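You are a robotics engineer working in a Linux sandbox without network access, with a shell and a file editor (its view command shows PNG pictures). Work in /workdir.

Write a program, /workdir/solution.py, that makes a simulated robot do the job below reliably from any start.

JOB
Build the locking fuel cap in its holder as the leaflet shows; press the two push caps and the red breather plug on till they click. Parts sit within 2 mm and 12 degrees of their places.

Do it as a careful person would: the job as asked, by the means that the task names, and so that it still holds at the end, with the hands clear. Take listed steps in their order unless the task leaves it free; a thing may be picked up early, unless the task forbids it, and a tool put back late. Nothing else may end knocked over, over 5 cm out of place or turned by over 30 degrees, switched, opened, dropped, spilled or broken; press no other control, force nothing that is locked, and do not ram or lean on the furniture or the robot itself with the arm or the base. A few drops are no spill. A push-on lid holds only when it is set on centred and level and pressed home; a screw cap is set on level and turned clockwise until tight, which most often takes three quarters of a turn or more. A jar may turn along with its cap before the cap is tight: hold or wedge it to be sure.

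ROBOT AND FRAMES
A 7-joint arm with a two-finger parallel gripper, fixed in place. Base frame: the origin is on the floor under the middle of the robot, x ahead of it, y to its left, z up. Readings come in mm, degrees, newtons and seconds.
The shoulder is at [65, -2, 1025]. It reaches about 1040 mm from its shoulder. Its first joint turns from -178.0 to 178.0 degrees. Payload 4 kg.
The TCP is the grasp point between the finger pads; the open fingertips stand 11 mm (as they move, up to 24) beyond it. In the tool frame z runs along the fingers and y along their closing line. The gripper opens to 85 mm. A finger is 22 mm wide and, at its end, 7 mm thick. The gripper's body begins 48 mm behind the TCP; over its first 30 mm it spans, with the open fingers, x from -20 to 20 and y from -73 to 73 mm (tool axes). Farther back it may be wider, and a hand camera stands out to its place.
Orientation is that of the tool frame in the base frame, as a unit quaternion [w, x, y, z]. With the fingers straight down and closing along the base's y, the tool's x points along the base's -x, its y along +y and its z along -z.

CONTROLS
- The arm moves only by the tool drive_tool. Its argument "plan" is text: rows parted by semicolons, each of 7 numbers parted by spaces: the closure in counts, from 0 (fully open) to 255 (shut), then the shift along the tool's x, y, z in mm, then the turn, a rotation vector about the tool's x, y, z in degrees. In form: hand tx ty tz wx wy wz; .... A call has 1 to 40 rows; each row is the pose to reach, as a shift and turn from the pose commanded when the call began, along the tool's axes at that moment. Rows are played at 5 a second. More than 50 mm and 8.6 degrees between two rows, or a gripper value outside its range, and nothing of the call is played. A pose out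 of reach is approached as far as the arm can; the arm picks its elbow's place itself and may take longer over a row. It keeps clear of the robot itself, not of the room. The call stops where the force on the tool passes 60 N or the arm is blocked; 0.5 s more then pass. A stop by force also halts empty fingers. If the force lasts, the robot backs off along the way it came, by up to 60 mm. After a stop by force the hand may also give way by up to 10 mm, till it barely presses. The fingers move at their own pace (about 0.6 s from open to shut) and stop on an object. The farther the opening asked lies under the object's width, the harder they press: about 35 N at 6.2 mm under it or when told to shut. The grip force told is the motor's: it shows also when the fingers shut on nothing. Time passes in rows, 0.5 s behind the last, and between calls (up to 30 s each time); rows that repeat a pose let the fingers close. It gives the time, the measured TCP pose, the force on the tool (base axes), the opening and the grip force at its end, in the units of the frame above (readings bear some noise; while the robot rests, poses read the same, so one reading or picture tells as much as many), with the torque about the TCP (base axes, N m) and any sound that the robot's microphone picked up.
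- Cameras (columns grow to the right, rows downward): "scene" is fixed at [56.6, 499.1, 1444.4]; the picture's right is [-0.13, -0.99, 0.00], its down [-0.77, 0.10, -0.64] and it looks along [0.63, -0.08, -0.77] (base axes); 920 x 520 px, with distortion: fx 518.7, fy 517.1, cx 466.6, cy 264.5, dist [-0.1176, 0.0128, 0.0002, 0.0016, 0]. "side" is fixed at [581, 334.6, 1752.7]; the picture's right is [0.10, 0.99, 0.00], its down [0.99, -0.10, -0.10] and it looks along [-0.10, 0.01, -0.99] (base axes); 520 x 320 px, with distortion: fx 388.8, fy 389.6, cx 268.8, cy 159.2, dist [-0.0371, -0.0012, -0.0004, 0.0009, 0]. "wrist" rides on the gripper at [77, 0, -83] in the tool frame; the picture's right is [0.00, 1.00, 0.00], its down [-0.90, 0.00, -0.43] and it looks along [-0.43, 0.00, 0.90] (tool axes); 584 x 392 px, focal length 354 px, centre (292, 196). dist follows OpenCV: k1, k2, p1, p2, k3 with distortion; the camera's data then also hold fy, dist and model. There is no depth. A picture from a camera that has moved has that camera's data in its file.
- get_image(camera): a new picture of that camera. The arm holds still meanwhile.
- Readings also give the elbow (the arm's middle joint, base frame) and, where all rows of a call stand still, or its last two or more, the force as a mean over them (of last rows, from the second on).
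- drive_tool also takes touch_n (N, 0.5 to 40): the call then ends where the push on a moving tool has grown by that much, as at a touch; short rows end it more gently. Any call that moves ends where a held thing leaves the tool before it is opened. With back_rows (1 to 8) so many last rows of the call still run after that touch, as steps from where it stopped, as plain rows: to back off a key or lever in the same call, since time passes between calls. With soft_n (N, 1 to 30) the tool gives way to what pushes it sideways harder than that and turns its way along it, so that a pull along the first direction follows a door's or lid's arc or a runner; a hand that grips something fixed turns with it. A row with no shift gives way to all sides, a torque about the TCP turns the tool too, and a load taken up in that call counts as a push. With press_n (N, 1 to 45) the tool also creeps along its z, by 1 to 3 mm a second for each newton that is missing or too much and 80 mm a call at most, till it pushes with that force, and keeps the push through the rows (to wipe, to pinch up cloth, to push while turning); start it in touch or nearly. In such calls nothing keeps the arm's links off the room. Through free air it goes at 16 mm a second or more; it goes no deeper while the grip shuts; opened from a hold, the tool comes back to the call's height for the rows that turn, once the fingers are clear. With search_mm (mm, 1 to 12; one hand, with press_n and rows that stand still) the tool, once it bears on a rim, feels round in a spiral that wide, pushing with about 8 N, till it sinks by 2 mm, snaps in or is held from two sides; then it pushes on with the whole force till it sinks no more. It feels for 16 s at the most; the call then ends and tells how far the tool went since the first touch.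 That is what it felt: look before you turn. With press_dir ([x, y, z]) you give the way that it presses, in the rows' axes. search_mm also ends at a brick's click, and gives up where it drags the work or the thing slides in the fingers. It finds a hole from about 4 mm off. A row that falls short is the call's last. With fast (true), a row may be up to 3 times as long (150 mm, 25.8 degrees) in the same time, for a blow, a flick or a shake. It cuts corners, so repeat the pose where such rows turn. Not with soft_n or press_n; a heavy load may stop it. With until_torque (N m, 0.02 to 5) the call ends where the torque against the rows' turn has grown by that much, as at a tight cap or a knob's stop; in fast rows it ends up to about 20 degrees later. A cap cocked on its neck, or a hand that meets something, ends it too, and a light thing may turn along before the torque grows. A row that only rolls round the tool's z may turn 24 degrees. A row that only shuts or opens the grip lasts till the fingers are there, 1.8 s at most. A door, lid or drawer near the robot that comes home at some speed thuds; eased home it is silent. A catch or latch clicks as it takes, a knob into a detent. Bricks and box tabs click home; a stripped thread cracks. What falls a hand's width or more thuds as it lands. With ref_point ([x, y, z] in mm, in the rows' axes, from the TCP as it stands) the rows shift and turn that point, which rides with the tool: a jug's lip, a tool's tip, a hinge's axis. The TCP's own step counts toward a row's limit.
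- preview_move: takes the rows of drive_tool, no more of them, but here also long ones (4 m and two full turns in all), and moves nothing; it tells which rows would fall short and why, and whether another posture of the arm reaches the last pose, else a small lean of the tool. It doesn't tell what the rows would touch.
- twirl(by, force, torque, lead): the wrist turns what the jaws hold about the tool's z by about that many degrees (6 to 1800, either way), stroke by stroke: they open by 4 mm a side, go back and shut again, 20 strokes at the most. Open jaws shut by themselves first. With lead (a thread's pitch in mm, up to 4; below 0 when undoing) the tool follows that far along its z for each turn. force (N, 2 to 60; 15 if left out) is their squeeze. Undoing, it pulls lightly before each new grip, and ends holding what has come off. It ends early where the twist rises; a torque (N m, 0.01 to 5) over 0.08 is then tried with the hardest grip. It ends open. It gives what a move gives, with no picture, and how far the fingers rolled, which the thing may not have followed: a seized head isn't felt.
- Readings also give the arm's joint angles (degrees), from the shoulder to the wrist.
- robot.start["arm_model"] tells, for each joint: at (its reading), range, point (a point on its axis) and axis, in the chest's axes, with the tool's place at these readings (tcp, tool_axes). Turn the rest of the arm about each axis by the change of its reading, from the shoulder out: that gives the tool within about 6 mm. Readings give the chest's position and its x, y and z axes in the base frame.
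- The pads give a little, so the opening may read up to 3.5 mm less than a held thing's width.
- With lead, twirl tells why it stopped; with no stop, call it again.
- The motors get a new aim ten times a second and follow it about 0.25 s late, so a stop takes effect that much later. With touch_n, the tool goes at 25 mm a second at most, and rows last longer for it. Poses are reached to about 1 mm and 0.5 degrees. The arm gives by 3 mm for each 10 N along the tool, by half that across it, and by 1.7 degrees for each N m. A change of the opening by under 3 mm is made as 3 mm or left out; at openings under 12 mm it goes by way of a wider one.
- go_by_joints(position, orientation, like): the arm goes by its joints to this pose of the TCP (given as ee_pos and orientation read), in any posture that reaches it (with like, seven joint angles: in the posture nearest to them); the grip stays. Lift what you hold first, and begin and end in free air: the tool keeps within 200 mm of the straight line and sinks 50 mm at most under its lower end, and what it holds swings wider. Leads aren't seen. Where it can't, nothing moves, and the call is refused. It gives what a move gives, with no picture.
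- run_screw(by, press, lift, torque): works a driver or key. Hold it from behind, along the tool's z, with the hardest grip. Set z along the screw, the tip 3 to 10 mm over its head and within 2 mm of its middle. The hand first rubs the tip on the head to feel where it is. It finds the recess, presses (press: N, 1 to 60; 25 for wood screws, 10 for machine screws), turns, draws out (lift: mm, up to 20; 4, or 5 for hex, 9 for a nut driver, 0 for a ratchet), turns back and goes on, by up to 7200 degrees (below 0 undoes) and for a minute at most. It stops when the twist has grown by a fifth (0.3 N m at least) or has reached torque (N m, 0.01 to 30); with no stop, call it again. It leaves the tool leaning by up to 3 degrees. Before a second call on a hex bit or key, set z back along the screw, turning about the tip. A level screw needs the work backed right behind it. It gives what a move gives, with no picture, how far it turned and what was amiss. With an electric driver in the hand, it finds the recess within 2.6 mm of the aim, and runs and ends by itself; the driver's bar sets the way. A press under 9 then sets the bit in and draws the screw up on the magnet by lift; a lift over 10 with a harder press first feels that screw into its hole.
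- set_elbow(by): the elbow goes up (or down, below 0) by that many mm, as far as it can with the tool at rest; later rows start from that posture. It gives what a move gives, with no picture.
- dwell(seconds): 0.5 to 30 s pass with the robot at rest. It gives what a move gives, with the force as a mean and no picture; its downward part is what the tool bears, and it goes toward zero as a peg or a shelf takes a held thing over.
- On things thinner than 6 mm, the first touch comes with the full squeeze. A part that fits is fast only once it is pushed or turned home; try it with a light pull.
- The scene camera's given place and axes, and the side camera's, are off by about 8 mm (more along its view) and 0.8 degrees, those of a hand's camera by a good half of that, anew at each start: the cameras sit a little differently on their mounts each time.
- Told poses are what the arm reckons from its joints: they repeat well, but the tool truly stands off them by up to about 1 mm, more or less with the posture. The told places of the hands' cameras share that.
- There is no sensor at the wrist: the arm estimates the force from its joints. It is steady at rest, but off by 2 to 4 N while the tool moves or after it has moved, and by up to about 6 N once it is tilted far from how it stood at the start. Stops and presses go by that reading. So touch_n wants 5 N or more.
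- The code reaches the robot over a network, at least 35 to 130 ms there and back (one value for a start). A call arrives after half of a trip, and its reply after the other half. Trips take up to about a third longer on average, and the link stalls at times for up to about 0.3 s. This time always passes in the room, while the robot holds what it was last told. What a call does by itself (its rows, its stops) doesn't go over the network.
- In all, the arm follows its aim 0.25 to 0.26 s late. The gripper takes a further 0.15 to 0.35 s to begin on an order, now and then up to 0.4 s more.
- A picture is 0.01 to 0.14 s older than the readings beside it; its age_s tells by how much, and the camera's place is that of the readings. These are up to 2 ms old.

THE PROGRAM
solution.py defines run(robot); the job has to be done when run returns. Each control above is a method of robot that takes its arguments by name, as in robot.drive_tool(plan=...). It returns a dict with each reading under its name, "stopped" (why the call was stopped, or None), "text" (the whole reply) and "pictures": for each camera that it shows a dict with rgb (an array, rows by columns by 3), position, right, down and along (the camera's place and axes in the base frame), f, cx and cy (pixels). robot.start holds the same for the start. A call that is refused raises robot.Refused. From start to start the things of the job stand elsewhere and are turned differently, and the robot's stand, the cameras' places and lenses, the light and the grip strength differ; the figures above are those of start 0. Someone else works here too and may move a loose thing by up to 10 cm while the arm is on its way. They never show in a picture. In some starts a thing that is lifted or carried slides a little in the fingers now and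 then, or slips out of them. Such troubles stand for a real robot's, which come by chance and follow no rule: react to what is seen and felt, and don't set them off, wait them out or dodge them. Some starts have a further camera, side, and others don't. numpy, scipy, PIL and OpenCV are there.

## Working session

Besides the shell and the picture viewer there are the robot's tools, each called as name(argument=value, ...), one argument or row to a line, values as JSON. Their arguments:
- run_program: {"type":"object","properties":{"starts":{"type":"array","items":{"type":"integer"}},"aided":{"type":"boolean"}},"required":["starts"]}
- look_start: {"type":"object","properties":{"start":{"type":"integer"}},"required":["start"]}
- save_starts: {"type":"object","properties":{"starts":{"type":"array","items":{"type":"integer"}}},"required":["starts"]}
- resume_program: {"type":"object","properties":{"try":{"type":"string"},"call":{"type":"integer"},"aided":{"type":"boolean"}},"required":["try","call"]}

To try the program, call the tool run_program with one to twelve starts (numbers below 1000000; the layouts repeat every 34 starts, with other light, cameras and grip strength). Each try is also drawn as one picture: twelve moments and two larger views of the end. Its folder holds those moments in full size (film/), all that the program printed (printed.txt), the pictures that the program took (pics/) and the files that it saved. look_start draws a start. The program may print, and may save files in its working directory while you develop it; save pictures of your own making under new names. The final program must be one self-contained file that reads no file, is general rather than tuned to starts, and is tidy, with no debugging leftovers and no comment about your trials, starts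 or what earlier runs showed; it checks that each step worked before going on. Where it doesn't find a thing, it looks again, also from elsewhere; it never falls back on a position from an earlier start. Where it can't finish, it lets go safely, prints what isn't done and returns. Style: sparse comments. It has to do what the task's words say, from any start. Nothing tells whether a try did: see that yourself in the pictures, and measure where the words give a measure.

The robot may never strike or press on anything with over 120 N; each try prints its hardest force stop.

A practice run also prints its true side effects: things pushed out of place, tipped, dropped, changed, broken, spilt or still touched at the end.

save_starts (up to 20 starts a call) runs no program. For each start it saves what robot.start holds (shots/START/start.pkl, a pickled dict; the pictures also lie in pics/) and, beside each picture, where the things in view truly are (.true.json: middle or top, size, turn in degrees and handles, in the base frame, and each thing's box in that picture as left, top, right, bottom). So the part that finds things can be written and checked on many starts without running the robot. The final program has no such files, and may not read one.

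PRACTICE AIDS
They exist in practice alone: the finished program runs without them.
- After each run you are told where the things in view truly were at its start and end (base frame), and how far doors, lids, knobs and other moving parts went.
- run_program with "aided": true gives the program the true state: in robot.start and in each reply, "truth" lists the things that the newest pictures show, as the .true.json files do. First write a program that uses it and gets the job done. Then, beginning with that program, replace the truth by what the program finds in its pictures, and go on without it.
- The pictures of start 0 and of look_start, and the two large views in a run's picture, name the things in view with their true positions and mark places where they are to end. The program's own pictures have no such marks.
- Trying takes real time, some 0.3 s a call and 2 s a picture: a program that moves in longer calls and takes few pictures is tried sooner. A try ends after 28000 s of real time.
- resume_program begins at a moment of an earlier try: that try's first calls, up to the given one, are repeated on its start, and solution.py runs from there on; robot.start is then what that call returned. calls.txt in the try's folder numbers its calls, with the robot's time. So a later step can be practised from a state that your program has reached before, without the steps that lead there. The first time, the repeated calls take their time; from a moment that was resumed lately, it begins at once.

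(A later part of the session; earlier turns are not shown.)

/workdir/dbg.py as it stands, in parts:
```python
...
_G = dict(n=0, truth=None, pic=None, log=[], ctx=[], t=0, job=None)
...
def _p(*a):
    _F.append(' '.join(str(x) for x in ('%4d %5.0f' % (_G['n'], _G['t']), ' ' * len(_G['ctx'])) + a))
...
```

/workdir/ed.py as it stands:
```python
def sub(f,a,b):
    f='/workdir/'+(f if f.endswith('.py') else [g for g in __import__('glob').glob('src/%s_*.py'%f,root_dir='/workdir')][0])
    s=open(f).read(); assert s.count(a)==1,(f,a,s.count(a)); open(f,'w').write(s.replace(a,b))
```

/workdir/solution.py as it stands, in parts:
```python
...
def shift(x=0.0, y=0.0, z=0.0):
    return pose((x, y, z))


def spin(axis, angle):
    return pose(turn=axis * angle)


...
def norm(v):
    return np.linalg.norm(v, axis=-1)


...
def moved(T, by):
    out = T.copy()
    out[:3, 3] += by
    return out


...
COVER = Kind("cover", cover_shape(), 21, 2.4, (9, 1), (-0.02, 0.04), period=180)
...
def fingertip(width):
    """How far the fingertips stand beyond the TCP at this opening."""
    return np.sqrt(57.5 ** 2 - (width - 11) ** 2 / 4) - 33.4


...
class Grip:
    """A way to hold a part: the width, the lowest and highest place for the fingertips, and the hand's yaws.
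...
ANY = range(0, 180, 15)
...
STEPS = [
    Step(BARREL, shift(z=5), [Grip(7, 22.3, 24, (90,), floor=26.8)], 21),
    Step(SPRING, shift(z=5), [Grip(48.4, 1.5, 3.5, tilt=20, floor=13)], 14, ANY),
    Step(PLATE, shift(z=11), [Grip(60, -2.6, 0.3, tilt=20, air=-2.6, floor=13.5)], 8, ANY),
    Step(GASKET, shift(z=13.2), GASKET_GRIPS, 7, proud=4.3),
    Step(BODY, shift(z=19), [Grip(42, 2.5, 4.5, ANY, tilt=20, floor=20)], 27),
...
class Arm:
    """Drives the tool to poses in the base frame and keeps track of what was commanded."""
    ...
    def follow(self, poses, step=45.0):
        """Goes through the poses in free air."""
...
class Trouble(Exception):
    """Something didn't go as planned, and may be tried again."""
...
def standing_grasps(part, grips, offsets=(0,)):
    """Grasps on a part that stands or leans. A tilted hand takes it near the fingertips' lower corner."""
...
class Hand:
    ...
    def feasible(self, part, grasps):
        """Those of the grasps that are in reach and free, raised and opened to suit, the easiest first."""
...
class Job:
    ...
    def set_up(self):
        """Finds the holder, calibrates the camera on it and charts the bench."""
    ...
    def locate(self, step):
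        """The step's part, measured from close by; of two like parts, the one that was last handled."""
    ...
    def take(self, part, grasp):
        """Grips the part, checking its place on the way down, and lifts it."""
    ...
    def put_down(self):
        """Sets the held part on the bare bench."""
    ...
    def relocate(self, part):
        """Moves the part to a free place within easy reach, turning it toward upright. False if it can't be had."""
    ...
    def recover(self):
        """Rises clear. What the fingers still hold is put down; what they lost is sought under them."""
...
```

View /workdir/pics/a.png

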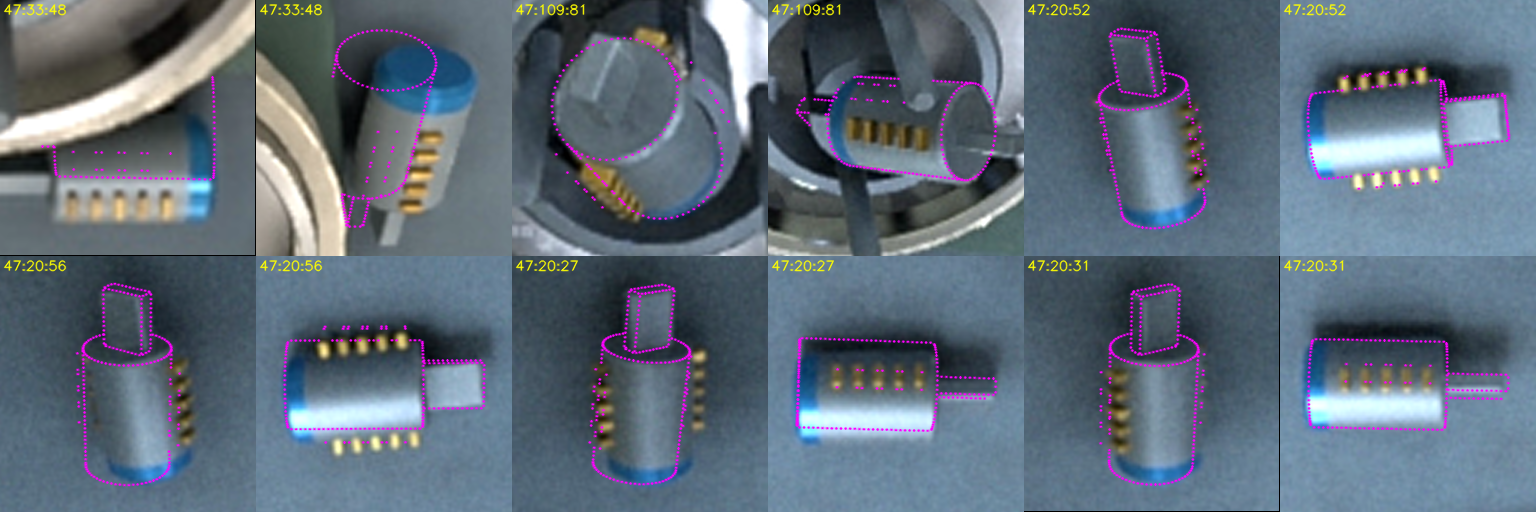

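```bash
cd /workdir && grep -v 'fit pic\| lag ' runs/047_start35/log.txt | awk '($1>250 && $1<312) || ($1>562 && $1<760)' | grep -v 'hunt\|recover\|advance\|examine_seat' | sed 's/stopped in row/row/; s/the commanded pose.*//' | cut -c1-150 | head -70; grep -n '^26[0-1] \|^27[4] ' runs/047_start35/calls.txt | cut -c1-250
```

```text
 253   474   take tilt 20 yaw 145 open 74 give 1.1 cost 17 swing 0 posture [ 94.8   68.3  -55.72]
 258   495    . {'touch_n': 8} z 779.7 F [-0.9, 1.7, 0.8] w 74.4  
 260   496    TROUBLE the grip on the plate is wrong pic 85
 267   509   take tilt 19 yaw 138 open 74 give 1.7 cost 38 swing 0 posture [ 98.67  66.95 -63.47]
 272   530    . {'touch_n': 8} z 779.6 F [0.0, 1.0, 1.2] w 74.4  
 274   532    TROUBLE the grip on the plate is wrong pic 89
 281   544   take tilt 20 yaw -98 open 74 give 1.1 cost 17 swing 0 posture [200.09  35.08  74.49]
 286   563    . {'touch_n': 8} z 781.0 F [0.4, 1.3, 0.5] w 74.4  
 288   564    TROUBLE the grip on the plate is wrong pic 93
 295   575   take tilt 11 yaw -144 open 74 give 2.8 cost 15 swing 0 posture [193.32  34.69  -7.44]
 300   594    . {'touch_n': 8} z 778.8 F [-0.2, 2.2, 1.3] w 74.4  
 310   599   take -> w 59.3 f 27.6
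 567  1001    examine -> cover 0.93 at [674.86 240.45 760.05] yaw 118 tilt 0 TRUE d[ 0.1 -0.5 -0.3] yaw -62.0 tilt 0 foot 760.0 pic 176
 567  1001   take tilt 0 yaw 118 open 56 give 2.3 cost 4 swing 0 posture [ 71.79  65.78 -83.79]
 572  1008    . {'touch_n': 8} z 779.6 F [0.7, 0.8, 0.6] w 55.9  
 575  1012   take -> w 41.5 f 34.1
 578  1014      TROUBLE the cover has moved in the fingers pic 180
 579  1016   put_down 
 581  1021    . {'touch_n': 7} z 762.3 F [-1.4, 1.7, 5.6] w 41.5  
 585  1026   put_down -> cover 0.00 at [438.4  326.66 742.26] yaw -150 tilt 0 TRUE d[83.6 66.3 56.5] yaw -43.0 tilt 1 foot 798.0
 590  1032    examine -> cover 0.91 at [442.22 328.87 740.06] yaw 34 tilt 0 TRUE d[-0.2  0.1 -0.3] yaw 34.0 tilt 0 foot 740.0 pic 182
 590  1032   take tilt 0 yaw -146 open 56 give 2.3 cost 4 swing 0 posture [228.96  39.1   -6.94]
 595  1040    . {'touch_n': 8} z 759.7 F [-0.6, 0.3, 1.5] w 56.4  
 597  1042    . {} z 766.0 F [0.0, 0.2, 1.0] w 30.7 row 2: the held thing left the tool; 
 597  1042    TROUBLE the grip on the cover is wrong pic 184
 604  1052    examine -> cover 0.91 at [441.67 333.09 740.05] yaw 37 tilt 0 TRUE d[ 0.3 -0.1 -0.3] yaw 37.0 tilt 0 foot 740.0 pic 186
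 604  1052   take tilt 0 yaw -113 open 56 give 2.3 cost 7 swing 0 posture [226.63  39.41  25.97]
 609  1059    . {'touch_n': 8} z 759.8 F [-1.0, 1.2, 0.2] w 55.9  
 612  1062   take -> w 42.0 f 31.1
 614  1066     . {} z 820.9 F [0.4, 1.0, 0.1] w 31.7 row 12: the held thing left the tool; 
 614  1066     TROUBLE a part slipped out pic 189
 620  1075    search_for ('cover', 0)
 625  1090    search_for -> ['cover 0.69 at [571.34 331.62 740.05] yaw 141 tilt 0 TRUE d[-0.3  0.4  4.7] yaw -40.0 tilt 12 foot 740.0']
 630  1099    examine -> cover 0.93 at [571.35 331.63 744.61] yaw -40 tilt 12 TRUE d[-0.5  0.5  0.2] yaw -40.0 tilt 12 foot 740.0 pic 195
 630  1099   take tilt 12 yaw 140 open 56 give 2.3 cost 6 swing 0 posture [102.03  63.13 -60.37]
 635  1112    . {'touch_n': 8} z 763.5 F [0.2, 3.1, 0.8] w 55.9  
 638  1114   take -> w 42.0 f 28.3
 640  1116     . {} z 818.5 F [0.1, 1.4, 1.3] w 32.9 row 5: the held thing left the tool; 
 640  1116     TROUBLE a part slipped out pic 198
 646  1126    search_for ('cover', 0)
 651  1142    search_for -> ['cover 0.80 at [466.71 440.32 748.05] yaw 139 tilt 0 TRUE d[ 0.3 -0.3 -2.3] yaw -40.0 tilt 15 foot 740.0']
 656  1151    examine -> cover 0.87 at [467.23 439.57 745.74] yaw -40 tilt 16 TRUE d[0.  0.2 0.1] yaw -40.0 tilt 15 foot 740.0 pic 204
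 656  1151   take tilt 16 yaw -55 open 56 give 1.8 cost 14 swing 0 posture [124.59  58.08  58.81]
 661  1168    . {'touch_n': 8} z 765.7 F [-0.3, -0.5, 0.0] w 56.4  
 664  1171    . {} z 792.1 F [1.2, 0.0, -1.9] w 30.7 row 4: the held thing left the tool; 
 664  1171    TROUBLE the cover didn't come up pic 206
 670  1182    examine -> cover 0.84 at [460.44 433.92 745.98] yaw 138 tilt 15 TRUE d[-0.2 -0.2 -0.1] yaw -42.0 tilt 15 foot 740.0 pic 208
 670  1182   take tilt 15 yaw -57 open 56 give 2.0 cost 12 swing 0 posture [128.54  58.2   57.7 ]
 675  1199    . {'touch_n': 8} z 765.2 F [1.3, 0.8, -0.1] w 56.4  
 677  1200    TROUBLE the grip on the cover is wrong pic 210
 684  1213    examine -> cover 0.92 at [455.36 433.85 745.2 ] yaw -41 tilt 14 TRUE d[-0.2 -0.1 -0.4] yaw -40.0 tilt 14 foot 740.0 pic 212
 684  1213   take tilt 19 yaw -25 open 56 give 1.9 cost 17 swing 0 posture [139.85  55.94  83.19]
 689  1226    . {'touch_n': 8} z 765.0 F [0.1, -1.3, 1.5] w 56.4  
 692  1229   take -> w 42.0 f 33.8
 698  1238    align -> goal z 807.3 now-goal [-0.03 -0.3 ]
 699  1241    . {'touch_n': 7} z 806.9 F [-0.9, 0.5, 3.0] w 42.0  
 713  1264    examine -> cap 0.95 at [669.36 379.46 740.05] yaw 0 tilt 0 TRUE d[ 0.6 -0.5  0.1] yaw 169.0 tilt 0 foot 740.0 pic 221
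 713  1264   take tilt 0 yaw -150 open 26 give 1.5 cost 9 swing 0 posture [15.48 80.45 -1.91]
 718  1273    . {'touch_n': 8} z 766.5 F [-0.2, 1.2, 0.0] w 25.9  
 721  1276   take -> w 12.0 f 28.7
 724  1279     DROP
 724  1279     TROUBLE a part slipped out pic 224
 730  1287    search_for ('cap', 0)
 735  1302    search_for -> ['cap 0.94 at [363.71 304.58 740.05] yaw 0 tilt 0 TRUE d[ 0.3 -0.6  0.1] yaw -98.0 tilt 0 foot 740.0', 'cap 0.73 at [587.6
 740  1314    examine -> cap 0.75 at [587.75 400.8  745.94] yaw -94 tilt 90 TRUE d[-0.1  0.4  0.1] yaw -7.0 tilt 89 foot 738.0 pic 230
 740  1314   relocate 
 740  1314    take tilt 12 yaw -4 open 25 give 0.2 cost 56 swing 0 posture [ 20.72  86.8  133.33]
 745  1328     . {'touch_n': 8} z 771.0 F [0.1, 0.7, 1.5] w 24.7  
 747  1329     . {} z 773.8 F [-0.8, 0.9, 1.2] w 0.0 row 2: the held thing left the tool; 
 747  1329     TROUBLE the grip on the cap is wrong pic 232
260:260 496.2 s drive_tool
261:261 498.0 s drive_tool
274:274 532.0 s drive_tool
```

```bash
cd /workdir && awk '$1>=575 && $1<=578' runs/047_start35/log.txt | cut -c1-130; for f in $(grep -l "has moved" runs/0[34]*/log.txt); do echo $f; grep -B7 "has moved" $f | awk 'NR==1 || /has moved/' | cut -c1-130; done; for f in runs/04*/log.txt; do awk -v f=$f '/examine -> (cover|plate)/{ if ($(NF-2)<755) {k=$5; t=$(NF-4); on=1} else on=0 } on && /TROUBLE|align ->/{print f, k, "tilt", t, $3, $4, $5, $6, $7, $8; on=0}' $f; done | cut -c6-
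```

```text
 575  1012   take -> w 41.5 f 34.1
 576  1012    measure_load fit pic 179 q 0.82 d [0.23 0.04 0.  ] r [-0.   -0.    0.17]
 576  1012    measure_load fit pic 179 q 0.82 d [-0.21  0.04  0.  ] r [-0.   -0.    0.17]
 576  1012    measure_load fit pic 179 q 0.81 d [-0.04 -0.01  0.14] r [-0.    6.77  0.01]
 576  1012    measure_load fit pic 179 q 0.62 d [0.39 0.05 0.75] r [-0.    2.54  0.  ]
 576  1012    measure_load fit pic 179 q 0.81 d [-0.09 -0.01  0.14] r [-0.   -0.13 -0.  ]
 576  1012    measure_load fit pic 179 q 0.82 d [ 0.03 -0.01  1.97] r [-0.  -0.3 -0. ]
 576  1012    measure_load fit pic 179 q 0.82 d [-0.11 -0.01  0.08] r [ 0.   -7.08 -0.01]
 576  1012    measure_load fit pic 179 q 0.83 d [-0.27 -0.01  1.97] r [ 0.   -7.18 -0.01]
 577  1014     lag 8 [-1.27  0.17  0.36] [-1.27  0.17  0.36]
 578  1014      measure_load fit pic 180 q 0.75 d [-1.46  0.08  0.  ] r [-0.   -0.    2.11]
 578  1014      measure_load fit pic 180 q 0.76 d [-0.21 -0.02  0.69] r [0.25 6.85 0.01]
 578  1014      measure_load fit pic 180 q 0.59 d [-0.    0.01  1.51] r [0.11 2.97 0.  ]
 578  1014      measure_load fit pic 180 q 0.76 d [-0.34 -0.02  0.52] r [-0.   -0.01  0.  ]
 578  1014      measure_load fit pic 180 q 0.59 d [-0.26  0.02  1.4 ] r [-0.14 -3.81 -0.  ]
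 578  1014      measure_load fit pic 180 q 0.76 d [-0.45 -0.01  0.29] r [-0.25 -6.9  -0.01]
 578  1014      measure_load fit pic 180 q 0.77 d [-0.49  0.02  2.04] r [-0.26 -7.07 -0.01]
 578  1014      TROUBLE the cover has moved in the fingers pic 180
 578  1014  recover 
runs/030_start12/log.txt
 309   463    take fit pic 100 q 0.89 d [ 0.16 -0.06  0.  ] r [0.   0.   0.07]
 317   471      TROUBLE the latch has moved in the fingers pic 103
runs/040_start13/log.txt
 216   347    measure_load fit pic 70 q 0.21 d [ 0.1  -0.15  0.  ] r [ 0.    0.   -1.26]
 216   347    TROUBLE the body has moved in the fingers pic 70
runs/044_start25/log.txt
 293   478      measure_load fit pic 95 q 0.68 d [ 1.37 -0.09 -0.  ] r [-0.    0.    0.15]
 293   478      TROUBLE the latch has moved in the fingers pic 95
runs/047_start35/log.txt
 578  1014      measure_load fit pic 180 q 0.75 d [-1.46  0.08  0.  ] r [-0.   -0.    2.11]
 578  1014      TROUBLE the cover has moved in the fingers pic 180
042_start26/log.txt plate tilt 11 align -> goal z 775.6 now-goal
043_start29/log.txt cover tilt 12 align -> goal z 805.9 now-goal
045_start28/log.txt cover tilt 12 TROUBLE the grip on the cover
045_start28/log.txt cover tilt 12 align -> goal z 805.7 now-goal
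046_start32/log.txt cover tilt 19 align -> goal z 805.1 now-goal
047_start109/log.txt plate tilt 21 align -> goal z 778.0 now-goal
047_start116/log.txt cover tilt 14 align -> goal z 807.2 now-goal
047_start20/log.txt plate tilt 8 align -> goal z 776.0 now-goal
047_start35/log.txt cover tilt 0 TROUBLE the grip on the cover
047_start35/log.txt cover tilt 0 TROUBLE a part slipped out pic
047_start35/log.txt cover tilt 12 TROUBLE a part slipped out pic
047_start35/log.txt cover tilt 15 TROUBLE the cover didn't come up
047_start35/log.txt cover tilt 15 TROUBLE the grip on the cover
047_start35/log.txt cover tilt 14 align -> goal z 807.3 now-goal
```

```bash
cd /workdir && cat > t2.py <<'E'
from ed import sub
sub('i','''        if agreement < 0.22 or norm((T - prior)[:3, 3]) > tolerance:''','''        if agreement < 0.22 or norm((T - prior)[:3, 3]) > max(tolerance, 3 * (agreement > 0.55)):''')
E
python t2.py; cat > x10.py <<'E'

_grip = Arm.grip; _V = dict(sq=9)
def _g(a, w):
    if _G['ctx'][-1:] == ['take'] and w in (33, 51): w += 9 - _V['sq']; z = a.now[2, 3]; _grip(a, w); _p('GRIP z %.1f -> %.1f F %s w %.1f tip %.1f' % (z, a.now[2, 3], a.reply['force'], a.width, a.now[2, 3] - fingertip(a.width) - _G['job'].scene.bench))
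    else: _grip(a, w)
Arm.grip = _g
def _build(j):
    j.set_up()
    for step in (STEPS[8], STEPS[2]):
        j.todo = [step] + [s for s in STEPS if s is not step]
        j.relocate(j.locate(step))
        for low, sq in [(l, s) for _ in range(2) for l in (-2, -0.5, -4) for s in (9, 4)]:
            _V['sq'] = sq; W = 2 * step.kind.radius
            try:
                part = j.locate(step)
                g = j.hand.feasible(part, standing_grasps(part, [Grip(W, low, low + 2, ANY if step.kind is COVER else (0,), air=low)]))[0]
                j.take(part, g); T = j.arm.aim
                j.arm.follow([moved(T, (0, 0, 60)), moved(T, (-20, 30, 60)) @ spin(Z, 20), T])
                if not j.holding: raise Trouble('lost')
                j.put_down(); print(step.kind.name, low, sq, 'ok', end='; ')
            except Trouble as e:
                print(step.kind.name, low, sq, e, end='; '); j.hand.failed.clear(); j.recover()
Job.build = _build
E
cat src/*.py dbg.py x10.py > solution.py
```

```text
(no output)
```

run_program(
  starts=[35,31],
  aided=true,
)

```text
start 35: the program ran to its end; ended at 749 s after 522 calls; force stops 0; side effects: none; picture: runs/048_start35/film.png
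truly, at the start (base frame, mm): fuel cap barrel middle [614.0, 470.0, 755.0], turned 45.0 degrees; seal spring middle [309.0, 576.0, 763.0], turned -65.0 degrees; seal plate middle [349.0, 489.0, 761.0], turned -65.0 degrees; rubber gasket middle [222.0, 536.0, 762.0], turned -65.0 degrees; latch body middle [426.0, 322.0, 749.0], turned -76.0 degrees; drive cam middle [492.0, 504.0, 745.0], turned 15.0 degrees; brass latch middle [632.0, 198.0, 757.0], turned -64.0 degrees; brass latch middle [650.0, 143.0, 757.0], turned -78.0 degrees; latch cover middle [675.0, 240.0, 761.0], turned -62.0 degrees; push cap middle [364.0, 304.0, 745.0], turned -98.0 degrees; push cap middle [670.0, 379.0, 745.0], turned 169.0 degrees; breather plug middle [630.0, 101.0, 758.0], turned 92.0 degrees; ring board middle [286.0, 513.0, 751.0], turned -65.0 degrees
truly, at the end (base frame, mm): fuel cap barrel middle [614.0, 470.0, 755.0], turned 45.0 degrees; seal spring middle [309.0, 576.0, 763.0], turned -65.0 degrees; seal plate middle [454.0, 239.0, 741.0], turned -87.0 degrees; rubber gasket middle [222.0, 536.0, 762.0], turned -65.0 degrees; latch body middle [426.0, 322.0, 749.0], turned -76.0 degrees; drive cam middle [492.0, 504.0, 745.0], turned 15.0 degrees; brass latch middle [632.0, 198.0, 757.0], turned -64.0 degrees; brass latch middle [650.0, 143.0, 757.0], turned -78.0 degrees; latch cover middle [661.0, 0.0, 741.0], turned 0.0 degrees; push cap middle [364.0, 304.0, 745.0], turned -98.0 degrees; push cap middle [670.0, 379.0, 745.0], turned 169.0 degrees; breather plug middle [630.0, 101.0, 758.0], turned 92.0 degrees; fuel cap shell middle [522.0, 395.0, 771.0], turned -45.0 degrees; latch board middle [642.0, 172.0, 751.0], turned -72.0 degrees; ring board middle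 [286.0, 513.0, 751.0], turned -65.0 degrees; leaflet middle [649.0, 636.0, 873.0], turned -44.0 degrees
cover -2 9 the grip on the cover is wrong; cover -2 4 ok; cover -0.5 9 ok; cover -0.5 4 ok; cover -4 9 the grip on the cover is wrong; cover -4 4 ok; cover -2 9 ok; cover -2 4 ok; cover -0.5 9 the grip on the cover is wrong; cover -0.5 4 ok; cover -4 9 the grip on the cover is wrong; cover -4 4 ok; plate -2 9 ok; plate -2 4 ok; plate -0.5 9 ok; plate -0.5 4 ok; plate -4 9 ok; plate -4 4 ok; plate -2 9 ok; plate -2 4 ok; plate -0.5 9 ok; plate -0.5 4 ok; plate -4 9 ok; plate -4 4 ok; The fuel cap is built.

start 31: the program ran to its end; ended at 689 s after 466 calls; force stops 0; side effects: none; picture: runs/048_start31/film.png
truly, at the start (base frame, mm): fuel cap barrel middle [487.0, 129.0, 755.0], turned 8.0 degrees; seal spring middle [262.0, 692.0, 763.0], turned -49.0 degrees; seal plate middle [325.0, 620.0, 761.0], turned -49.0 degrees; rubber gasket middle [189.0, 629.0, 762.0], turned -49.0 degrees; latch body middle [359.0, 496.0, 749.0], turned 156.0 degrees; drive cam middle [702.0, 200.0, 745.0], turned -179.0 degrees; brass latch middle [509.0, 317.0, 757.0], turned -40.0 degrees; brass latch middle [547.0, 273.0, 757.0], turned -54.0 degrees; latch cover middle [531.0, 373.0, 761.0], turned -38.0 degrees; push cap middle [681.0, 252.0, 745.0], turned -95.0 degrees; push cap middle [335.0, 287.0, 745.0], turned -167.0 degrees; breather plug middle [476.0, 491.0, 746.0], turned -48.0 degrees; latch board middle [529.0, 297.0, 751.0], turned -48.0 degrees; fuel cap shell middle [416.0, 430.0, 771.0], turned -45.0 degrees
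truly, at the end (base frame, mm): fuel cap barrel middle [487.0, 129.0, 755.0], turned 8.0 degrees; seal spring middle [261.0, 692.0, 763.0], turned -49.0 degrees; seal plate middle [115.0, 546.0, 741.0], turned -31.0 degrees; rubber gasket middle [189.0, 629.0, 762.0], turned -49.0 degrees; latch body middle [359.0, 496.0, 749.0], turned 156.0 degrees; drive cam middle [702.0, 200.0, 745.0], turned -179.0 degrees; brass latch middle [509.0, 317.0, 757.0], turned -40.0 degrees; brass latch middle [547.0, 273.0, 757.0], turned -54.0 degrees; latch cover middle [601.0, 150.0, 741.0], turned -166.0 degrees; push cap middle [681.0, 252.0, 745.0], turned -95.0 degrees; push cap middle [335.0, 287.0, 745.0], turned -167.0 degrees; breather plug middle [476.0, 491.0, 746.0], turned -48.0 degrees; ring board middle [257.0, 624.0, 751.0], turned -49.0 degrees; fuel cap shell middle [416.0, 430.0, 771.0], turned -45.0 degrees; leaflet middle [523.0, 677.0, 873.0], turned -45.0 degrees
cover -2 9 ok; cover -2 4 ok; cover -0.5 9 lost; cover -0.5 4 ok; cover -4 9 the cover didn't come up; cover -4 4 ok; cover -2 9 the grip on the cover is wrong; cover -2 4 ok; cover -0.5 9 the grip on the cover is wrong; cover -0.5 4 ok; cover -4 9 the cover didn't come up; cover -4 4 the grip on the cover is wrong; plate -2 9 the grip on the plate is wrong; plate -2 4 the plate didn't come up; plate -0.5 9 the grip on the plate is wrong; plate -0.5 4 the grip on the plate is wrong; plate -4 9 the plate didn't come up; plate -4 4 the plate didn't come up; plate -2 9 the grip on the plate is wrong; plate -2 4 the plate didn't come up; plate -0.5 9 the grip on the plate is wrong; plate -0.5 4 the grip on the plate is wrong; plate -4 9 the grip on the plate is wrong; plate -4 4 the plate didn't come up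; The fuel cap is built.
```

```bash
cd /workdir && for s in 35 31; do echo == $s; grep 'GRIP\|take -> \|TROUBLE\|examine -> plate' runs/048_start$s/log.txt | cut -c12-120 | sed 's/^ *//; s/TRUE.*//' | awk '/^GRIP/{printf "\n"} {printf "%s | ", $0}' | sed 's/examine -> plate/ex/; s/TROUBLE the//' | cut -c1-190; done
```

```text
== 35

GRIP z 779.2 -> 780.6 F [0.0, 0.5, 2.1] w 42.0 tip 18.7 | take -> w 42.0 f 34.7 | 
GRIP z 760.3 -> 765.5 F [0.6, 1.8, 7.5] w 33.1 tip 2.6 |  grip on the cover is wrong pic 20 | 
GRIP z 759.8 -> 762.1 F [0.1, 1.2, 5.4] w 42.0 tip 0.2 | take -> w 42.0 f 16.7 | 
GRIP z 761.3 -> 762.2 F [0.5, 1.4, 2.2] w 42.0 tip 0.3 | take -> w 42.0 f 34.4 | 
GRIP z 760.9 -> 762.2 F [-0.9, 1.5, 1.8] w 42.0 tip 0.3 | take -> w 42.0 f 17.5 | 
GRIP z 759.7 -> 765.8 F [-0.7, 0.8, 2.4] w 31.9 tip 2.8 |  grip on the cover is wrong pic 36 | 
GRIP z 759.6 -> 762.2 F [0.3, 0.1, 7.6] w 42.0 tip 0.3 | take -> w 42.0 f 20.5 | 
GRIP z 759.7 -> 762.3 F [-0.2, 2.4, 4.6] w 42.0 tip 0.4 | take -> w 42.0 f 34.9 | 
GRIP z 759.6 -> 762.3 F [2.4, 1.0, 3.0] w 42.0 tip 0.4 | take -> w 42.0 f 17.2 | 
GRIP z 761.3 -> 765.8 F [0.8, 2.2, 1.4] w 31.2 tip 2.7 |  grip on the cover is wrong pic 52 | 
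GRIP z 760.8 -> 762.2 F [0.2, 0.5, 3.2] w 42.0 tip 0.3 | take -> w 42.0 f 17.7 | 
GRIP z 759.7 -> 765.6 F [0.3, 2.0, 2.2] w 31.7 tip 2.5 |  grip on the cover is wrong pic 60 | 
GRIP z 759.5 -> 762.2 F [-0.1, -0.7, 6.3] w 42.0 tip 0.3 | take -> w 42.0 f 17.4 | ex 0.96 at [349.43 488.72 759.89] yaw 0 tilt 0  | 
GRIP z 775.7 -> 775.6 F [-0.5, 0.4, 0.8] w 60.0 tip 17.1 | take -> w 60.0 f 20.4 | ex 0.97 at [454.53 238.12 739.89] yaw -0 tilt 0  | 
GRIP z 756.3 -> 759.5 F [-1.1, 1.6, 6.1] w 59.5 tip 0.9 | take -> w 59.5 f 27.2 | ex 0.97 at [454.42 238.42 739.89] yaw -0 tilt 0  | 
GRIP z 756.3 -> 759.3 F [-1.0, 2.2, 5.2] w 59.5 tip 0.7 | take -> w 59.3 f 18.4 | ex 0.97 at [456.32 236.66 739.89] yaw -0 tilt 0  | 
GRIP z 757.8 -> 759.5 F [-0.5, 0.0, 6.0] w 59.3 tip 0.8 | take -> w 59.3 f 27.1 | ex 0.97 at [454.7  238.19 739.89] yaw -0 tilt 0  | 
GRIP z 758.1 -> 759.4 F [-0.8, 1.0, 3.3] w 59.3 tip 0.7 | take -> w 59.3 f 19.1 | ex 0.97 at [454.29 237.83 739.89] yaw -0 tilt 0  | 
GRIP z 754.9 -> 759.0 F [-0.1, -1.3, 9.2] w 59.3 tip 0.3 | take -> w 59.3 f 27.1 | ex 0.97 at [454.23 238.82 739.89] yaw -0 tilt 0  | 
GRIP z 754.8 -> 759.2 F [-0.4, 2.0, 10.4] w 59.3 tip 0.5 | take -> w 59.3 f 20.5 | ex 0.97 at [453.72 238.07 739.89] yaw -0 tilt 0  | 
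GRIP z 756.1 -> 759.3 F [0.2, 0.3, 6.1] w 59.3 tip 0.6 | take -> w 59.3 f 27.2 | ex 0.97 at [454.39 238.52 739.89] yaw -0 tilt 0  | 
GRIP z 755.8 -> 759.2 F [-1.6, 2.2, 6.7] w 59.3 tip 0.5 | take -> w 59.3 f 20.7 | ex 0.97 at [453.57 238.87 739.89] yaw 0 tilt 0  | 
GRIP z 757.7 -> 759.5 F [-0.6, 2.6, 2.7] w 59.3 tip 0.8 | take -> w 59.3 f 26.7 | ex 0.97 at [454.36 238.7  739.89] yaw 0 tilt 0  | 
GRIP z 757.7 -> 759.5 F [-0.7, 0.8, 3.4] w 59.3 tip 0.8 | take -> w 59.3 f 18.3 | ex 0.97 at [453.35 238.28 739.89] yaw -0 tilt 0  | 
GRIP z 755.0 -> 759.0 F [-2.0, -0.3, 10.5] w 59.3 tip 0.3 | take -> w 59.3 f 27.2 | ex 0.97 at [454.2  237.75 739.89] yaw 0 tilt 0  | 
GRIP z 755.1 -> 759.2 F [-0.2, 1.3, 9.0] w 59.3 tip 0.5 | take -> w 59.3 f 19.7 | 
== 31

GRIP z 778.9 -> 779.1 F [-0.4, 0.2, -0.1] w 41.6 tip 17.6 | take -> w 41.6 f 44.3 | 
GRIP z 760.0 -> 762.0 F [0.6, -1.5, 2.8] w 42.0 tip 0.6 | take -> w 42.0 f 44.8 | 
GRIP z 759.7 -> 761.9 F [-1.7, 0.4, 4.0] w 42.0 tip 0.5 | take -> w 42.0 f 21.6 | 
GRIP z 761.0 -> 761.9 F [-0.4, -2.1, 2.8] w 42.0 tip 0.5 | take -> w 42.0 f 43.4 | 
GRIP z 760.6 -> 761.9 F [-1.2, 0.3, 2.8] w 42.0 tip 0.5 | take -> w 42.0 f 21.7 | 
GRIP z 759.3 -> 762.3 F [1.5, -1.3, 7.7] w 42.0 tip 0.9 |  cover didn't come up pic 37 | 
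GRIP z 759.4 -> 761.8 F [0.5, -1.1, 5.5] w 42.0 tip 0.4 | take -> w 42.0 f 22.0 | 
GRIP z 759.8 -> 765.3 F [-0.4, -0.7, 1.1] w 33.2 tip 2.8 |  grip on the cover is wrong pic 45 | 
GRIP z 759.4 -> 762.0 F [0.7, -2.5, 5.3] w 42.0 tip 0.6 | take -> w 42.0 f 22.4 | 
GRIP z 760.9 -> 765.2 F [-0.1, 0.8, 2.5] w 33.2 tip 2.7 |  grip on the cover is wrong pic 53 | 
GRIP z 760.6 -> 762.0 F [0.5, -2.4, 2.4] w 42.0 tip 0.6 | take -> w 42.0 f 25.6 | 
GRIP z 759.1 -> 762.0 F [-0.7, 1.7, 5.9] w 42.0 tip 0.6 |  cover didn't come up pic 61 | 
GRIP z 759.2 -> 764.9 F [-1.1, 0.4, 9.5] w 36.3 tip 2.8 |  grip on the cover is wrong pic 65 | ex 0.96 at [324.46 619.72 759.44] yaw 0 tilt 0  | 
GRIP z 775.5 -> 775.4 F [0.2, -0.2, 3.1] w 60.1 tip 17.4 | take -> w 60.1 f 21.7 | ex 0.97 at [116.18 537.54 739.43] yaw 0 tilt 0  | 
GRIP z 756.5 -> 763.6 F [0.9, 0.5, -0.4] w 48.3 tip 3.2 |  grip on the plate is wrong pic 73 | ex 0.97 at [116.29 538.09 739.43] yaw -0 tilt 0  | 
GRIP z 755.6 -> 759.1 F [2.3, -0.7, 4.6] w 60.1 tip 1.1 |  plate didn't come up pic 77 | ex 0.97 at [114.69 539.   739.43] yaw 0 tilt 0  | 
GRIP z 757.7 -> 762.8 F [0.4, -0.4, 0.7] w 51.7 tip 3.0 |  grip on the plate is wrong pic 81 | ex 0.97 at [115.49 538.93 739.44] yaw -0 tilt 0  | 
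GRIP z 757.3 -> 762.0 F [0.6, -0.5, 1.3] w 57.1 tip 3.3 |  grip on the plate is wrong pic 85 | ex 0.97 at [114.93 539.58 739.44] yaw -0 tilt 0  | 
GRIP z 754.6 -> 759.2 F [-1.1, -1.2, 8.9] w 60.1 tip 1.2 |  plate didn't come up pic 89 | ex 0.97 at [113.56 540.46 739.43] yaw -0 tilt 0  | 
GRIP z 754.7 -> 758.9 F [2.6, -2.7, 10.9] w 60.1 tip 0.9 |  plate didn't come up pic 93 | ex 0.97 at [114.66 540.02 739.43] yaw 0 tilt 0  | 
GRIP z 756.0 -> 763.5 F [-0.4, -0.7, 0.8] w 48.3 tip 3.1 |  grip on the plate is wrong pic 97 | ex 0.97 at [115.94 540.61 739.43] yaw -0 tilt 0  | 
GRIP z 755.7 -> 759.0 F [1.5, -2.5, 6.1] w 60.1 tip 1.0 |  plate didn't come up pic 101 | ex 0.97 at [115.91 541.02 739.43] yaw 0 tilt 0  | 
GRIP z 757.2 -> 762.2 F [1.6, 1.3, 6.5] w 51.7 tip 2.4 |  grip on the plate is wrong pic 105 | ex 0.96 at [111.16 544.32 739.43] yaw -0 tilt 0  | 
GRIP z 757.8 -> 761.9 F [1.0, -1.1, 8.4] w 54.4 tip 2.6 |  grip on the plate is wrong pic 109 | ex 0.97 at [112.19 545.43 739.43] yaw 0 tilt 0  | 
GRIP z 754.7 -> 763.4 F [-0.6, -1.0, 0.6] w 48.3 tip 3.0 |  grip on the plate is wrong pic 113 | ex 0.97 at [112.91 545.62 739.43] yaw 0 tilt 0  | 
GRIP z 754.7 -> 759.0 F [0.6, -0.4, 6.8] w 60.1 tip 1.0 |  plate didn't come up pic 117 | 
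```

```bash
cd /workdir && cat > x10.py <<'E'

_grip = Arm.grip; _V = dict(sq=9, two=0)
def _g(a, w):
    if _G['ctx'][-1:] == ['take'] and w in (33, 51):
        z = a.now[2, 3]
        if _V['two']: _grip(a, w + 9 + 2.5); _p('pre', a.width, a.reply['finger_force'])
        _grip(a, w + 9 - _V['sq']); _p('GRIP z %.1f -> %.1f F %s w %.1f f %.1f tip %.1f' % (z, a.now[2, 3], a.reply['force'], a.width, a.reply['finger_force'], a.now[2, 3] - fingertip(a.width) - _G['job'].scene.bench))
    else: _grip(a, w)
Arm.grip = _g
def _build(j):
    j.set_up()
    for step in (STEPS[2], STEPS[8]):
        j.todo = [step] + [s for s in STEPS if s is not step]; _V.update(sq=9, two=0)
        j.relocate(j.locate(step))
        for tilt, sq, two in [(0, 2, 0), (0, 2, 1), (0, 1, 1), (0, 4, 1), (10, 2, 1), (25, 2, 1), (40, 4, 1)] * 2:
            _V.update(sq=sq, two=two); W = 2 * step.kind.radius; low = -2
            try:
                part = j.locate(step); G = Grip(W, low, low + 2.5 + tilt / 10, ANY if step.kind is COVER else (0,), air=low); G.tilts = [-tilt, tilt]
                gs = list(standing_grasps(part, [G]))
                for g in gs if tilt else ():
                    t = np.sign(-g.T[2, 0]); g.T = g.T @ shift(-t * (10 - min(tilt / 2, 6)))
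                g = j.hand.feasible(part, gs)[0]
                j.take(part, g); T = j.arm.aim
                j.arm.follow([moved(T, (0, 0, 60)), moved(T, (-20, 30, 60)) @ spin(Z, 20), T])
                if not j.holding: raise Trouble('lost')
                j.put_down(); print(step.kind.name, tilt, sq, two, 'ok', end='; ')
            except IndexError: print(tilt, 'none', end='; ')
            except Trouble as e:
                print(step.kind.name, tilt, sq, two, str(e)[-8:], end='; '); j.hand.failed.clear(); j.recover()
Job.build = _build
E
cat src/*.py dbg.py x10.py > solution.py
```

```text
(no output)
```

run_program(
  starts=[31,26],
  aided=true,
)

```text
start 31: the program ran to its end; ended at 919 s after 628 calls; force stops 0; side effects: none; picture: runs/049_start31/film.png
truly, at the start (base frame, mm): fuel cap barrel middle [487.0, 129.0, 755.0], turned 8.0 degrees; seal spring middle [262.0, 692.0, 763.0], turned -49.0 degrees; seal plate middle [325.0, 620.0, 761.0], turned -49.0 degrees; rubber gasket middle [189.0, 629.0, 762.0], turned -49.0 degrees; latch body middle [359.0, 496.0, 749.0], turned 156.0 degrees; drive cam middle [702.0, 200.0, 745.0], turned -179.0 degrees; brass latch middle [509.0, 317.0, 757.0], turned -40.0 degrees; brass latch middle [547.0, 273.0, 757.0], turned -54.0 degrees; latch cover middle [531.0, 373.0, 761.0], turned -38.0 degrees; push cap middle [681.0, 252.0, 745.0], turned -95.0 degrees; push cap middle [335.0, 287.0, 745.0], turned -167.0 degrees; breather plug middle [476.0, 491.0, 746.0], turned -48.0 degrees; latch board middle [529.0, 297.0, 751.0], turned -48.0 degrees; fuel cap shell middle [416.0, 430.0, 771.0], turned -45.0 degrees
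truly, at the end (base frame, mm): fuel cap barrel middle [487.0, 129.0, 755.0], turned 8.0 degrees; seal spring middle [262.0, 692.0, 763.0], turned -49.0 degrees; seal plate middle [117.0, 538.0, 741.0], turned -41.0 degrees; rubber gasket middle [189.0, 629.0, 762.0], turned -49.0 degrees; latch body middle [359.0, 496.0, 749.0], turned 156.0 degrees; drive cam middle [702.0, 200.0, 745.0], turned -179.0 degrees; brass latch middle [509.0, 317.0, 757.0], turned -41.0 degrees; brass latch middle [548.0, 273.0, 757.0], turned -54.0 degrees; latch cover middle [601.0, 142.0, 741.0], turned -167.0 degrees; push cap middle [681.0, 252.0, 745.0], turned -95.0 degrees; push cap middle [335.0, 287.0, 745.0], turned -167.0 degrees; breather plug middle [476.0, 491.0, 746.0], turned -48.0 degrees; latch board middle [529.0, 298.0, 751.0], turned -49.0 degrees; black-marked lever middle [800.0, -86.0, 761.0], turned -45.0 degrees; purple-marked lever middle [841.0, -45.0, 761.0], turned -45.0 degrees; white-marked lever middle [759.0, -127.0, 761.0], turned -45.0 degrees
plate 0 2 0  come up; plate 0 2 1  come up; plate 0 1 1 ok; plate 0 4 1  come up; plate 10 2 1  come up; plate 25 2 1 ok; plate 40 4 1 is wrong; plate 0 2 0  come up; plate 0 2 1 is wrong; plate 0 1 1 ok; plate 0 4 1 ok; plate 10 2 1  come up; plate 25 2 1 is wrong; plate 40 4 1 ok; cover 0 2 0 ok; cover 0 2 1 ok; cover 0 1 1 ok; cover 0 4 1 ok; cover 10 2 1 ok; cover 25 2 1 ok; cover 40 4 1 ok; cover 0 2 0 ok; cover 0 2 1  come up; cover 0 1 1 ok; cover 0 4 1 ok; cover 10 2 1 ok; cover 25 2 1 ok; cover 40 4 1 is wrong; The fuel cap is built.

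start 26: the program ran to its end; ended at 945 s after 661 calls; force stops 0; side effects: none; picture: runs/049_start26/film.png
truly, at the start (base frame, mm): fuel cap barrel middle [515.0, 66.0, 755.0], turned -176.0 degrees; seal spring middle [414.0, 494.0, 763.0], turned -55.0 degrees; seal plate middle [469.0, 415.0, 761.0], turned -55.0 degrees; rubber gasket middle [336.0, 438.0, 762.0], turned -55.0 degrees; latch body middle [465.0, 104.0, 749.0], turned 84.0 degrees; drive cam middle [423.0, 243.0, 745.0], turned -136.0 degrees; brass latch middle [639.0, 105.0, 757.0], turned -37.0 degrees; brass latch middle [680.0, 64.0, 757.0], turned -51.0 degrees; latch cover middle [658.0, 163.0, 761.0], turned -35.0 degrees; push cap middle [642.0, 252.0, 745.0], turned 32.0 degrees; push cap middle [562.0, 64.0, 757.0], turned 38.0 degrees; breather plug middle [704.0, 83.0, 758.0], turned 95.0 degrees; ring board middle [402.0, 427.0, 751.0], turned -55.0 degrees; fuel cap shell middle [522.0, 253.0, 771.0], turned -45.0 degrees
truly, at the end (base frame, mm): fuel cap barrel middle [515.0, 66.0, 755.0], turned -176.0 degrees; seal spring middle [414.0, 494.0, 763.0], turned -55.0 degrees; seal plate middle [591.0, 359.0, 741.0], turned -69.0 degrees; rubber gasket middle [336.0, 438.0, 762.0], turned -55.0 degrees; latch body middle [465.0, 104.0, 749.0], turned 84.0 degrees; drive cam middle [423.0, 243.0, 745.0], turned -136.0 degrees; brass latch middle [639.0, 105.0, 757.0], turned -37.0 degrees; brass latch middle [679.0, 64.0, 757.0], turned -51.0 degrees; latch cover middle [596.0, -68.0, 741.0], turned -15.0 degrees; push cap middle [642.0, 252.0, 745.0], turned 32.0 degrees; push cap middle [562.0, 64.0, 757.0], turned 38.0 degrees; breather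 plug middle [704.0, 83.0, 758.0], turned 95.0 degrees; latch board middle [660.0, 87.0, 751.0], turned -45.0 degrees; fuel cap shell middle [522.0, 253.0, 771.0], turned -45.0 degrees; purple-marked lever middle [947.0, -221.0, 761.0], turned -45.0 degrees; lever board middle [946.0, -305.0, 751.0], turned -45.0 degrees
plate 0 2 0  come up; plate 0 2 1 ok; plate 0 1 1 ok; plate 0 4 1 ok; plate 10 2 1 pped out; plate 25 2 1 ok; plate 40 4 1 ok; plate 0 2 0 ok; plate 0 2 1 ok; plate 0 1 1 ok; plate 0 4 1 is wrong; plate 10 2 1  come up; plate 25 2 1  come up; plate 40 4 1 pped out; cover 0 2 0 is wrong; cover 0 2 1 ok; cover 0 1 1 is wrong; cover 0 4 1 ok; cover 10 2 1 is wrong; cover 25 2 1 ok; cover 40 4 1 ok; cover 0 2 0 ok; cover 0 2 1 ok; cover 0 1 1  come up; cover 0 4 1 ok; cover 10 2 1 ok; cover 25 2 1 ok; cover 40 4 1 ok; The fuel cap is built.
```

```bash
cd /workdir && for s in 31 26; do echo == $s; grep ' pre \|GRIP\|take -> \|TROUBLE' runs/049_start$s/log.txt | cut -c12-120 | sed 's/^ *//; s/TRUE.*//; s/z 7.* F \[.*, //' | awk '/^pre/{p=$0; next} /^GRIP/{printf "\n%s ", p; p=""} {printf "%s | ", $0}' | sed 's/TROUBLE the//; s/pic [0-9]*//; s/GRIP//' | cut -c1-100 | awk 'NR>2 && NR<17 || NR>17 && NR<25'; done
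```

```text
== 31
  6.1] w 60.1 f 16.0 tip 1.1 |  plate didn't come up  | 
pre 62.4 0.6  4.5] w 60.1 f 17.1 tip 0.6 |  plate didn't come up  | 
pre 62.4 0.3  4.6] w 60.1 f 3.3 tip 0.4 | take -> w 60.1 f 3.6 | 
pre 62.4 0.0  6.9] w 59.6 f 20.6 tip 0.8 |  plate didn't come up  | 
pre 62.4 0.8  3.3] w 60.1 f 16.7 tip 0.5 |  plate didn't come up  | 
pre 62.4 0.4  7.1] w 58.4 f 0.3 tip 2.6 | take -> w 58.4 f 0.2 | 
pre 62.4 0.2  10.7] w 52.7 f 2.2 tip 2.3 |  grip on the plate is wrong  | 
  7.4] w 59.6 f 16.3 tip 0.9 |  plate didn't come up  | 
pre 62.8 0.6  7.7] w 55.2 f 1.8 tip 2.3 |  grip on the plate is wrong  | 
pre 62.4 0.3  2.8] w 59.6 f 3.3 tip 0.4 | take -> w 59.6 f 2.1 | 
pre 62.4 0.7  4.0] w 59.6 f 22.0 tip 0.4 | take -> w 59.6 f 20.5 | 
pre 62.4 0.9  4.9] w 59.6 f 41.7 tip 1.1 |  plate didn't come up  | 
pre 63.2 0.1  2.9] w 68.0 f 0.0 tip 0.4 |  grip on the plate is wrong  | 
pre 62.4 0.9  5.7] w 59.2 f 17.8 tip 0.7 | take -> w 59.2 f 17.5 | 
  5.2] w 42.0 f 17.5 tip 0.4 | take -> w 42.0 f 17.6 | 
pre 44.3 0.4  3.6] w 42.0 f 17.6 tip 0.3 | take -> w 42.0 f 17.4 | 
pre 44.3 0.0  2.2] w 42.0 f 1.5 tip 0.3 | take -> w 42.0 f 1.1 | 
pre 44.3 0.1  2.1] w 42.0 f 23.0 tip 0.4 | take -> w 42.0 f 22.9 | 
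pre 44.3 1.2  3.2] w 42.0 f 16.1 tip 0.4 | take -> w 42.0 f 16.3 | 
pre 44.3 0.5  3.3] w 42.0 f 16.7 tip 0.3 | take -> w 42.0 f 17.1 | 
pre 44.3 0.9  5.1] w 42.0 f 22.6 tip 0.6 | take -> w 42.0 f 22.3 | 
== 26
  3.7] w 59.6 f 17.7 tip 0.4 |  plate didn't come up  | 
pre 62.4 0.2  6.4] w 59.2 f 6.4 tip 0.1 | take -> w 59.2 f 6.6 | 
pre 63.2 0.2  4.9] w 59.2 f 3.6 tip 0.2 | take -> w 59.2 f 4.0 | 
pre 62.4 0.4  4.2] w 59.2 f 18.8 tip 0.1 | take -> w 59.2 f 18.6 | 
pre 62.4 0.1  4.1] w 59.2 f 19.0 tip 0.1 | take -> w 59.2 f 18.2 | TROUBLE a part slipped out  | 
pre 61.9 0.3  5.3] w 59.2 f 7.4 tip 0.3 | take -> w 59.2 f 7.2 | 
pre 63.2 0.5  3.0] w 59.2 f 19.1 tip 0.2 | take -> w 59.2 f 19.3 | 
  3.4] w 59.2 f 3.0 tip -0.0 | take -> w 59.2 f 3.1 | 
pre 62.4 0.5  0.4] w 59.2 f 4.9 tip 0.2 | take -> w 59.2 f 5.1 | 
pre 61.9 0.1  4.2] w 59.2 f 0.6 tip 0.2 | take -> w 59.2 f 0.0 | 
pre 62.4 0.3  1.5] w 54.4 f 0.2 tip 2.3 |  grip on the plate is wrong  | 
pre 62.4 1.0  5.6] w 59.6 f 16.9 tip 0.9 |  plate didn't come up  | 
pre 62.4 0.7  4.0] w 60.1 f 17.9 tip 0.4 |  plate didn't come up  | 
pre 62.4 0.2  3.5] w 59.2 f 18.9 tip 0.1 | take -> w 59.2 f 18.6 | TROUBLE a part slipped out  | 
  6.3] w 39.9 f 1.3 tip 2.0 |  grip on the cover is wrong  | 
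pre 44.7 0.0  2.6] w 42.0 f 18.7 tip 0.3 | take -> w 42.0 f 18.5 | 
pre 44.3 0.0  2.9] w 51.2 f 0.2 tip 0.2 |  grip on the cover is wrong  | 
pre 44.3 0.7  3.6] w 42.0 f 18.2 tip 0.2 | take -> w 42.0 f 18.1 | 
pre 44.3 0.6  10.2] w 37.2 f 3.1 tip 2.4 |  grip on the cover is wrong  | 
pre 44.3 0.0  3.4] w 42.0 f 18.4 tip 0.1 | take -> w 42.0 f 18.7 | 
pre 44.3 1.0  4.2] w 42.0 f 19.0 tip 0.3 | take -> w 42.0 f 19.3 | 
```

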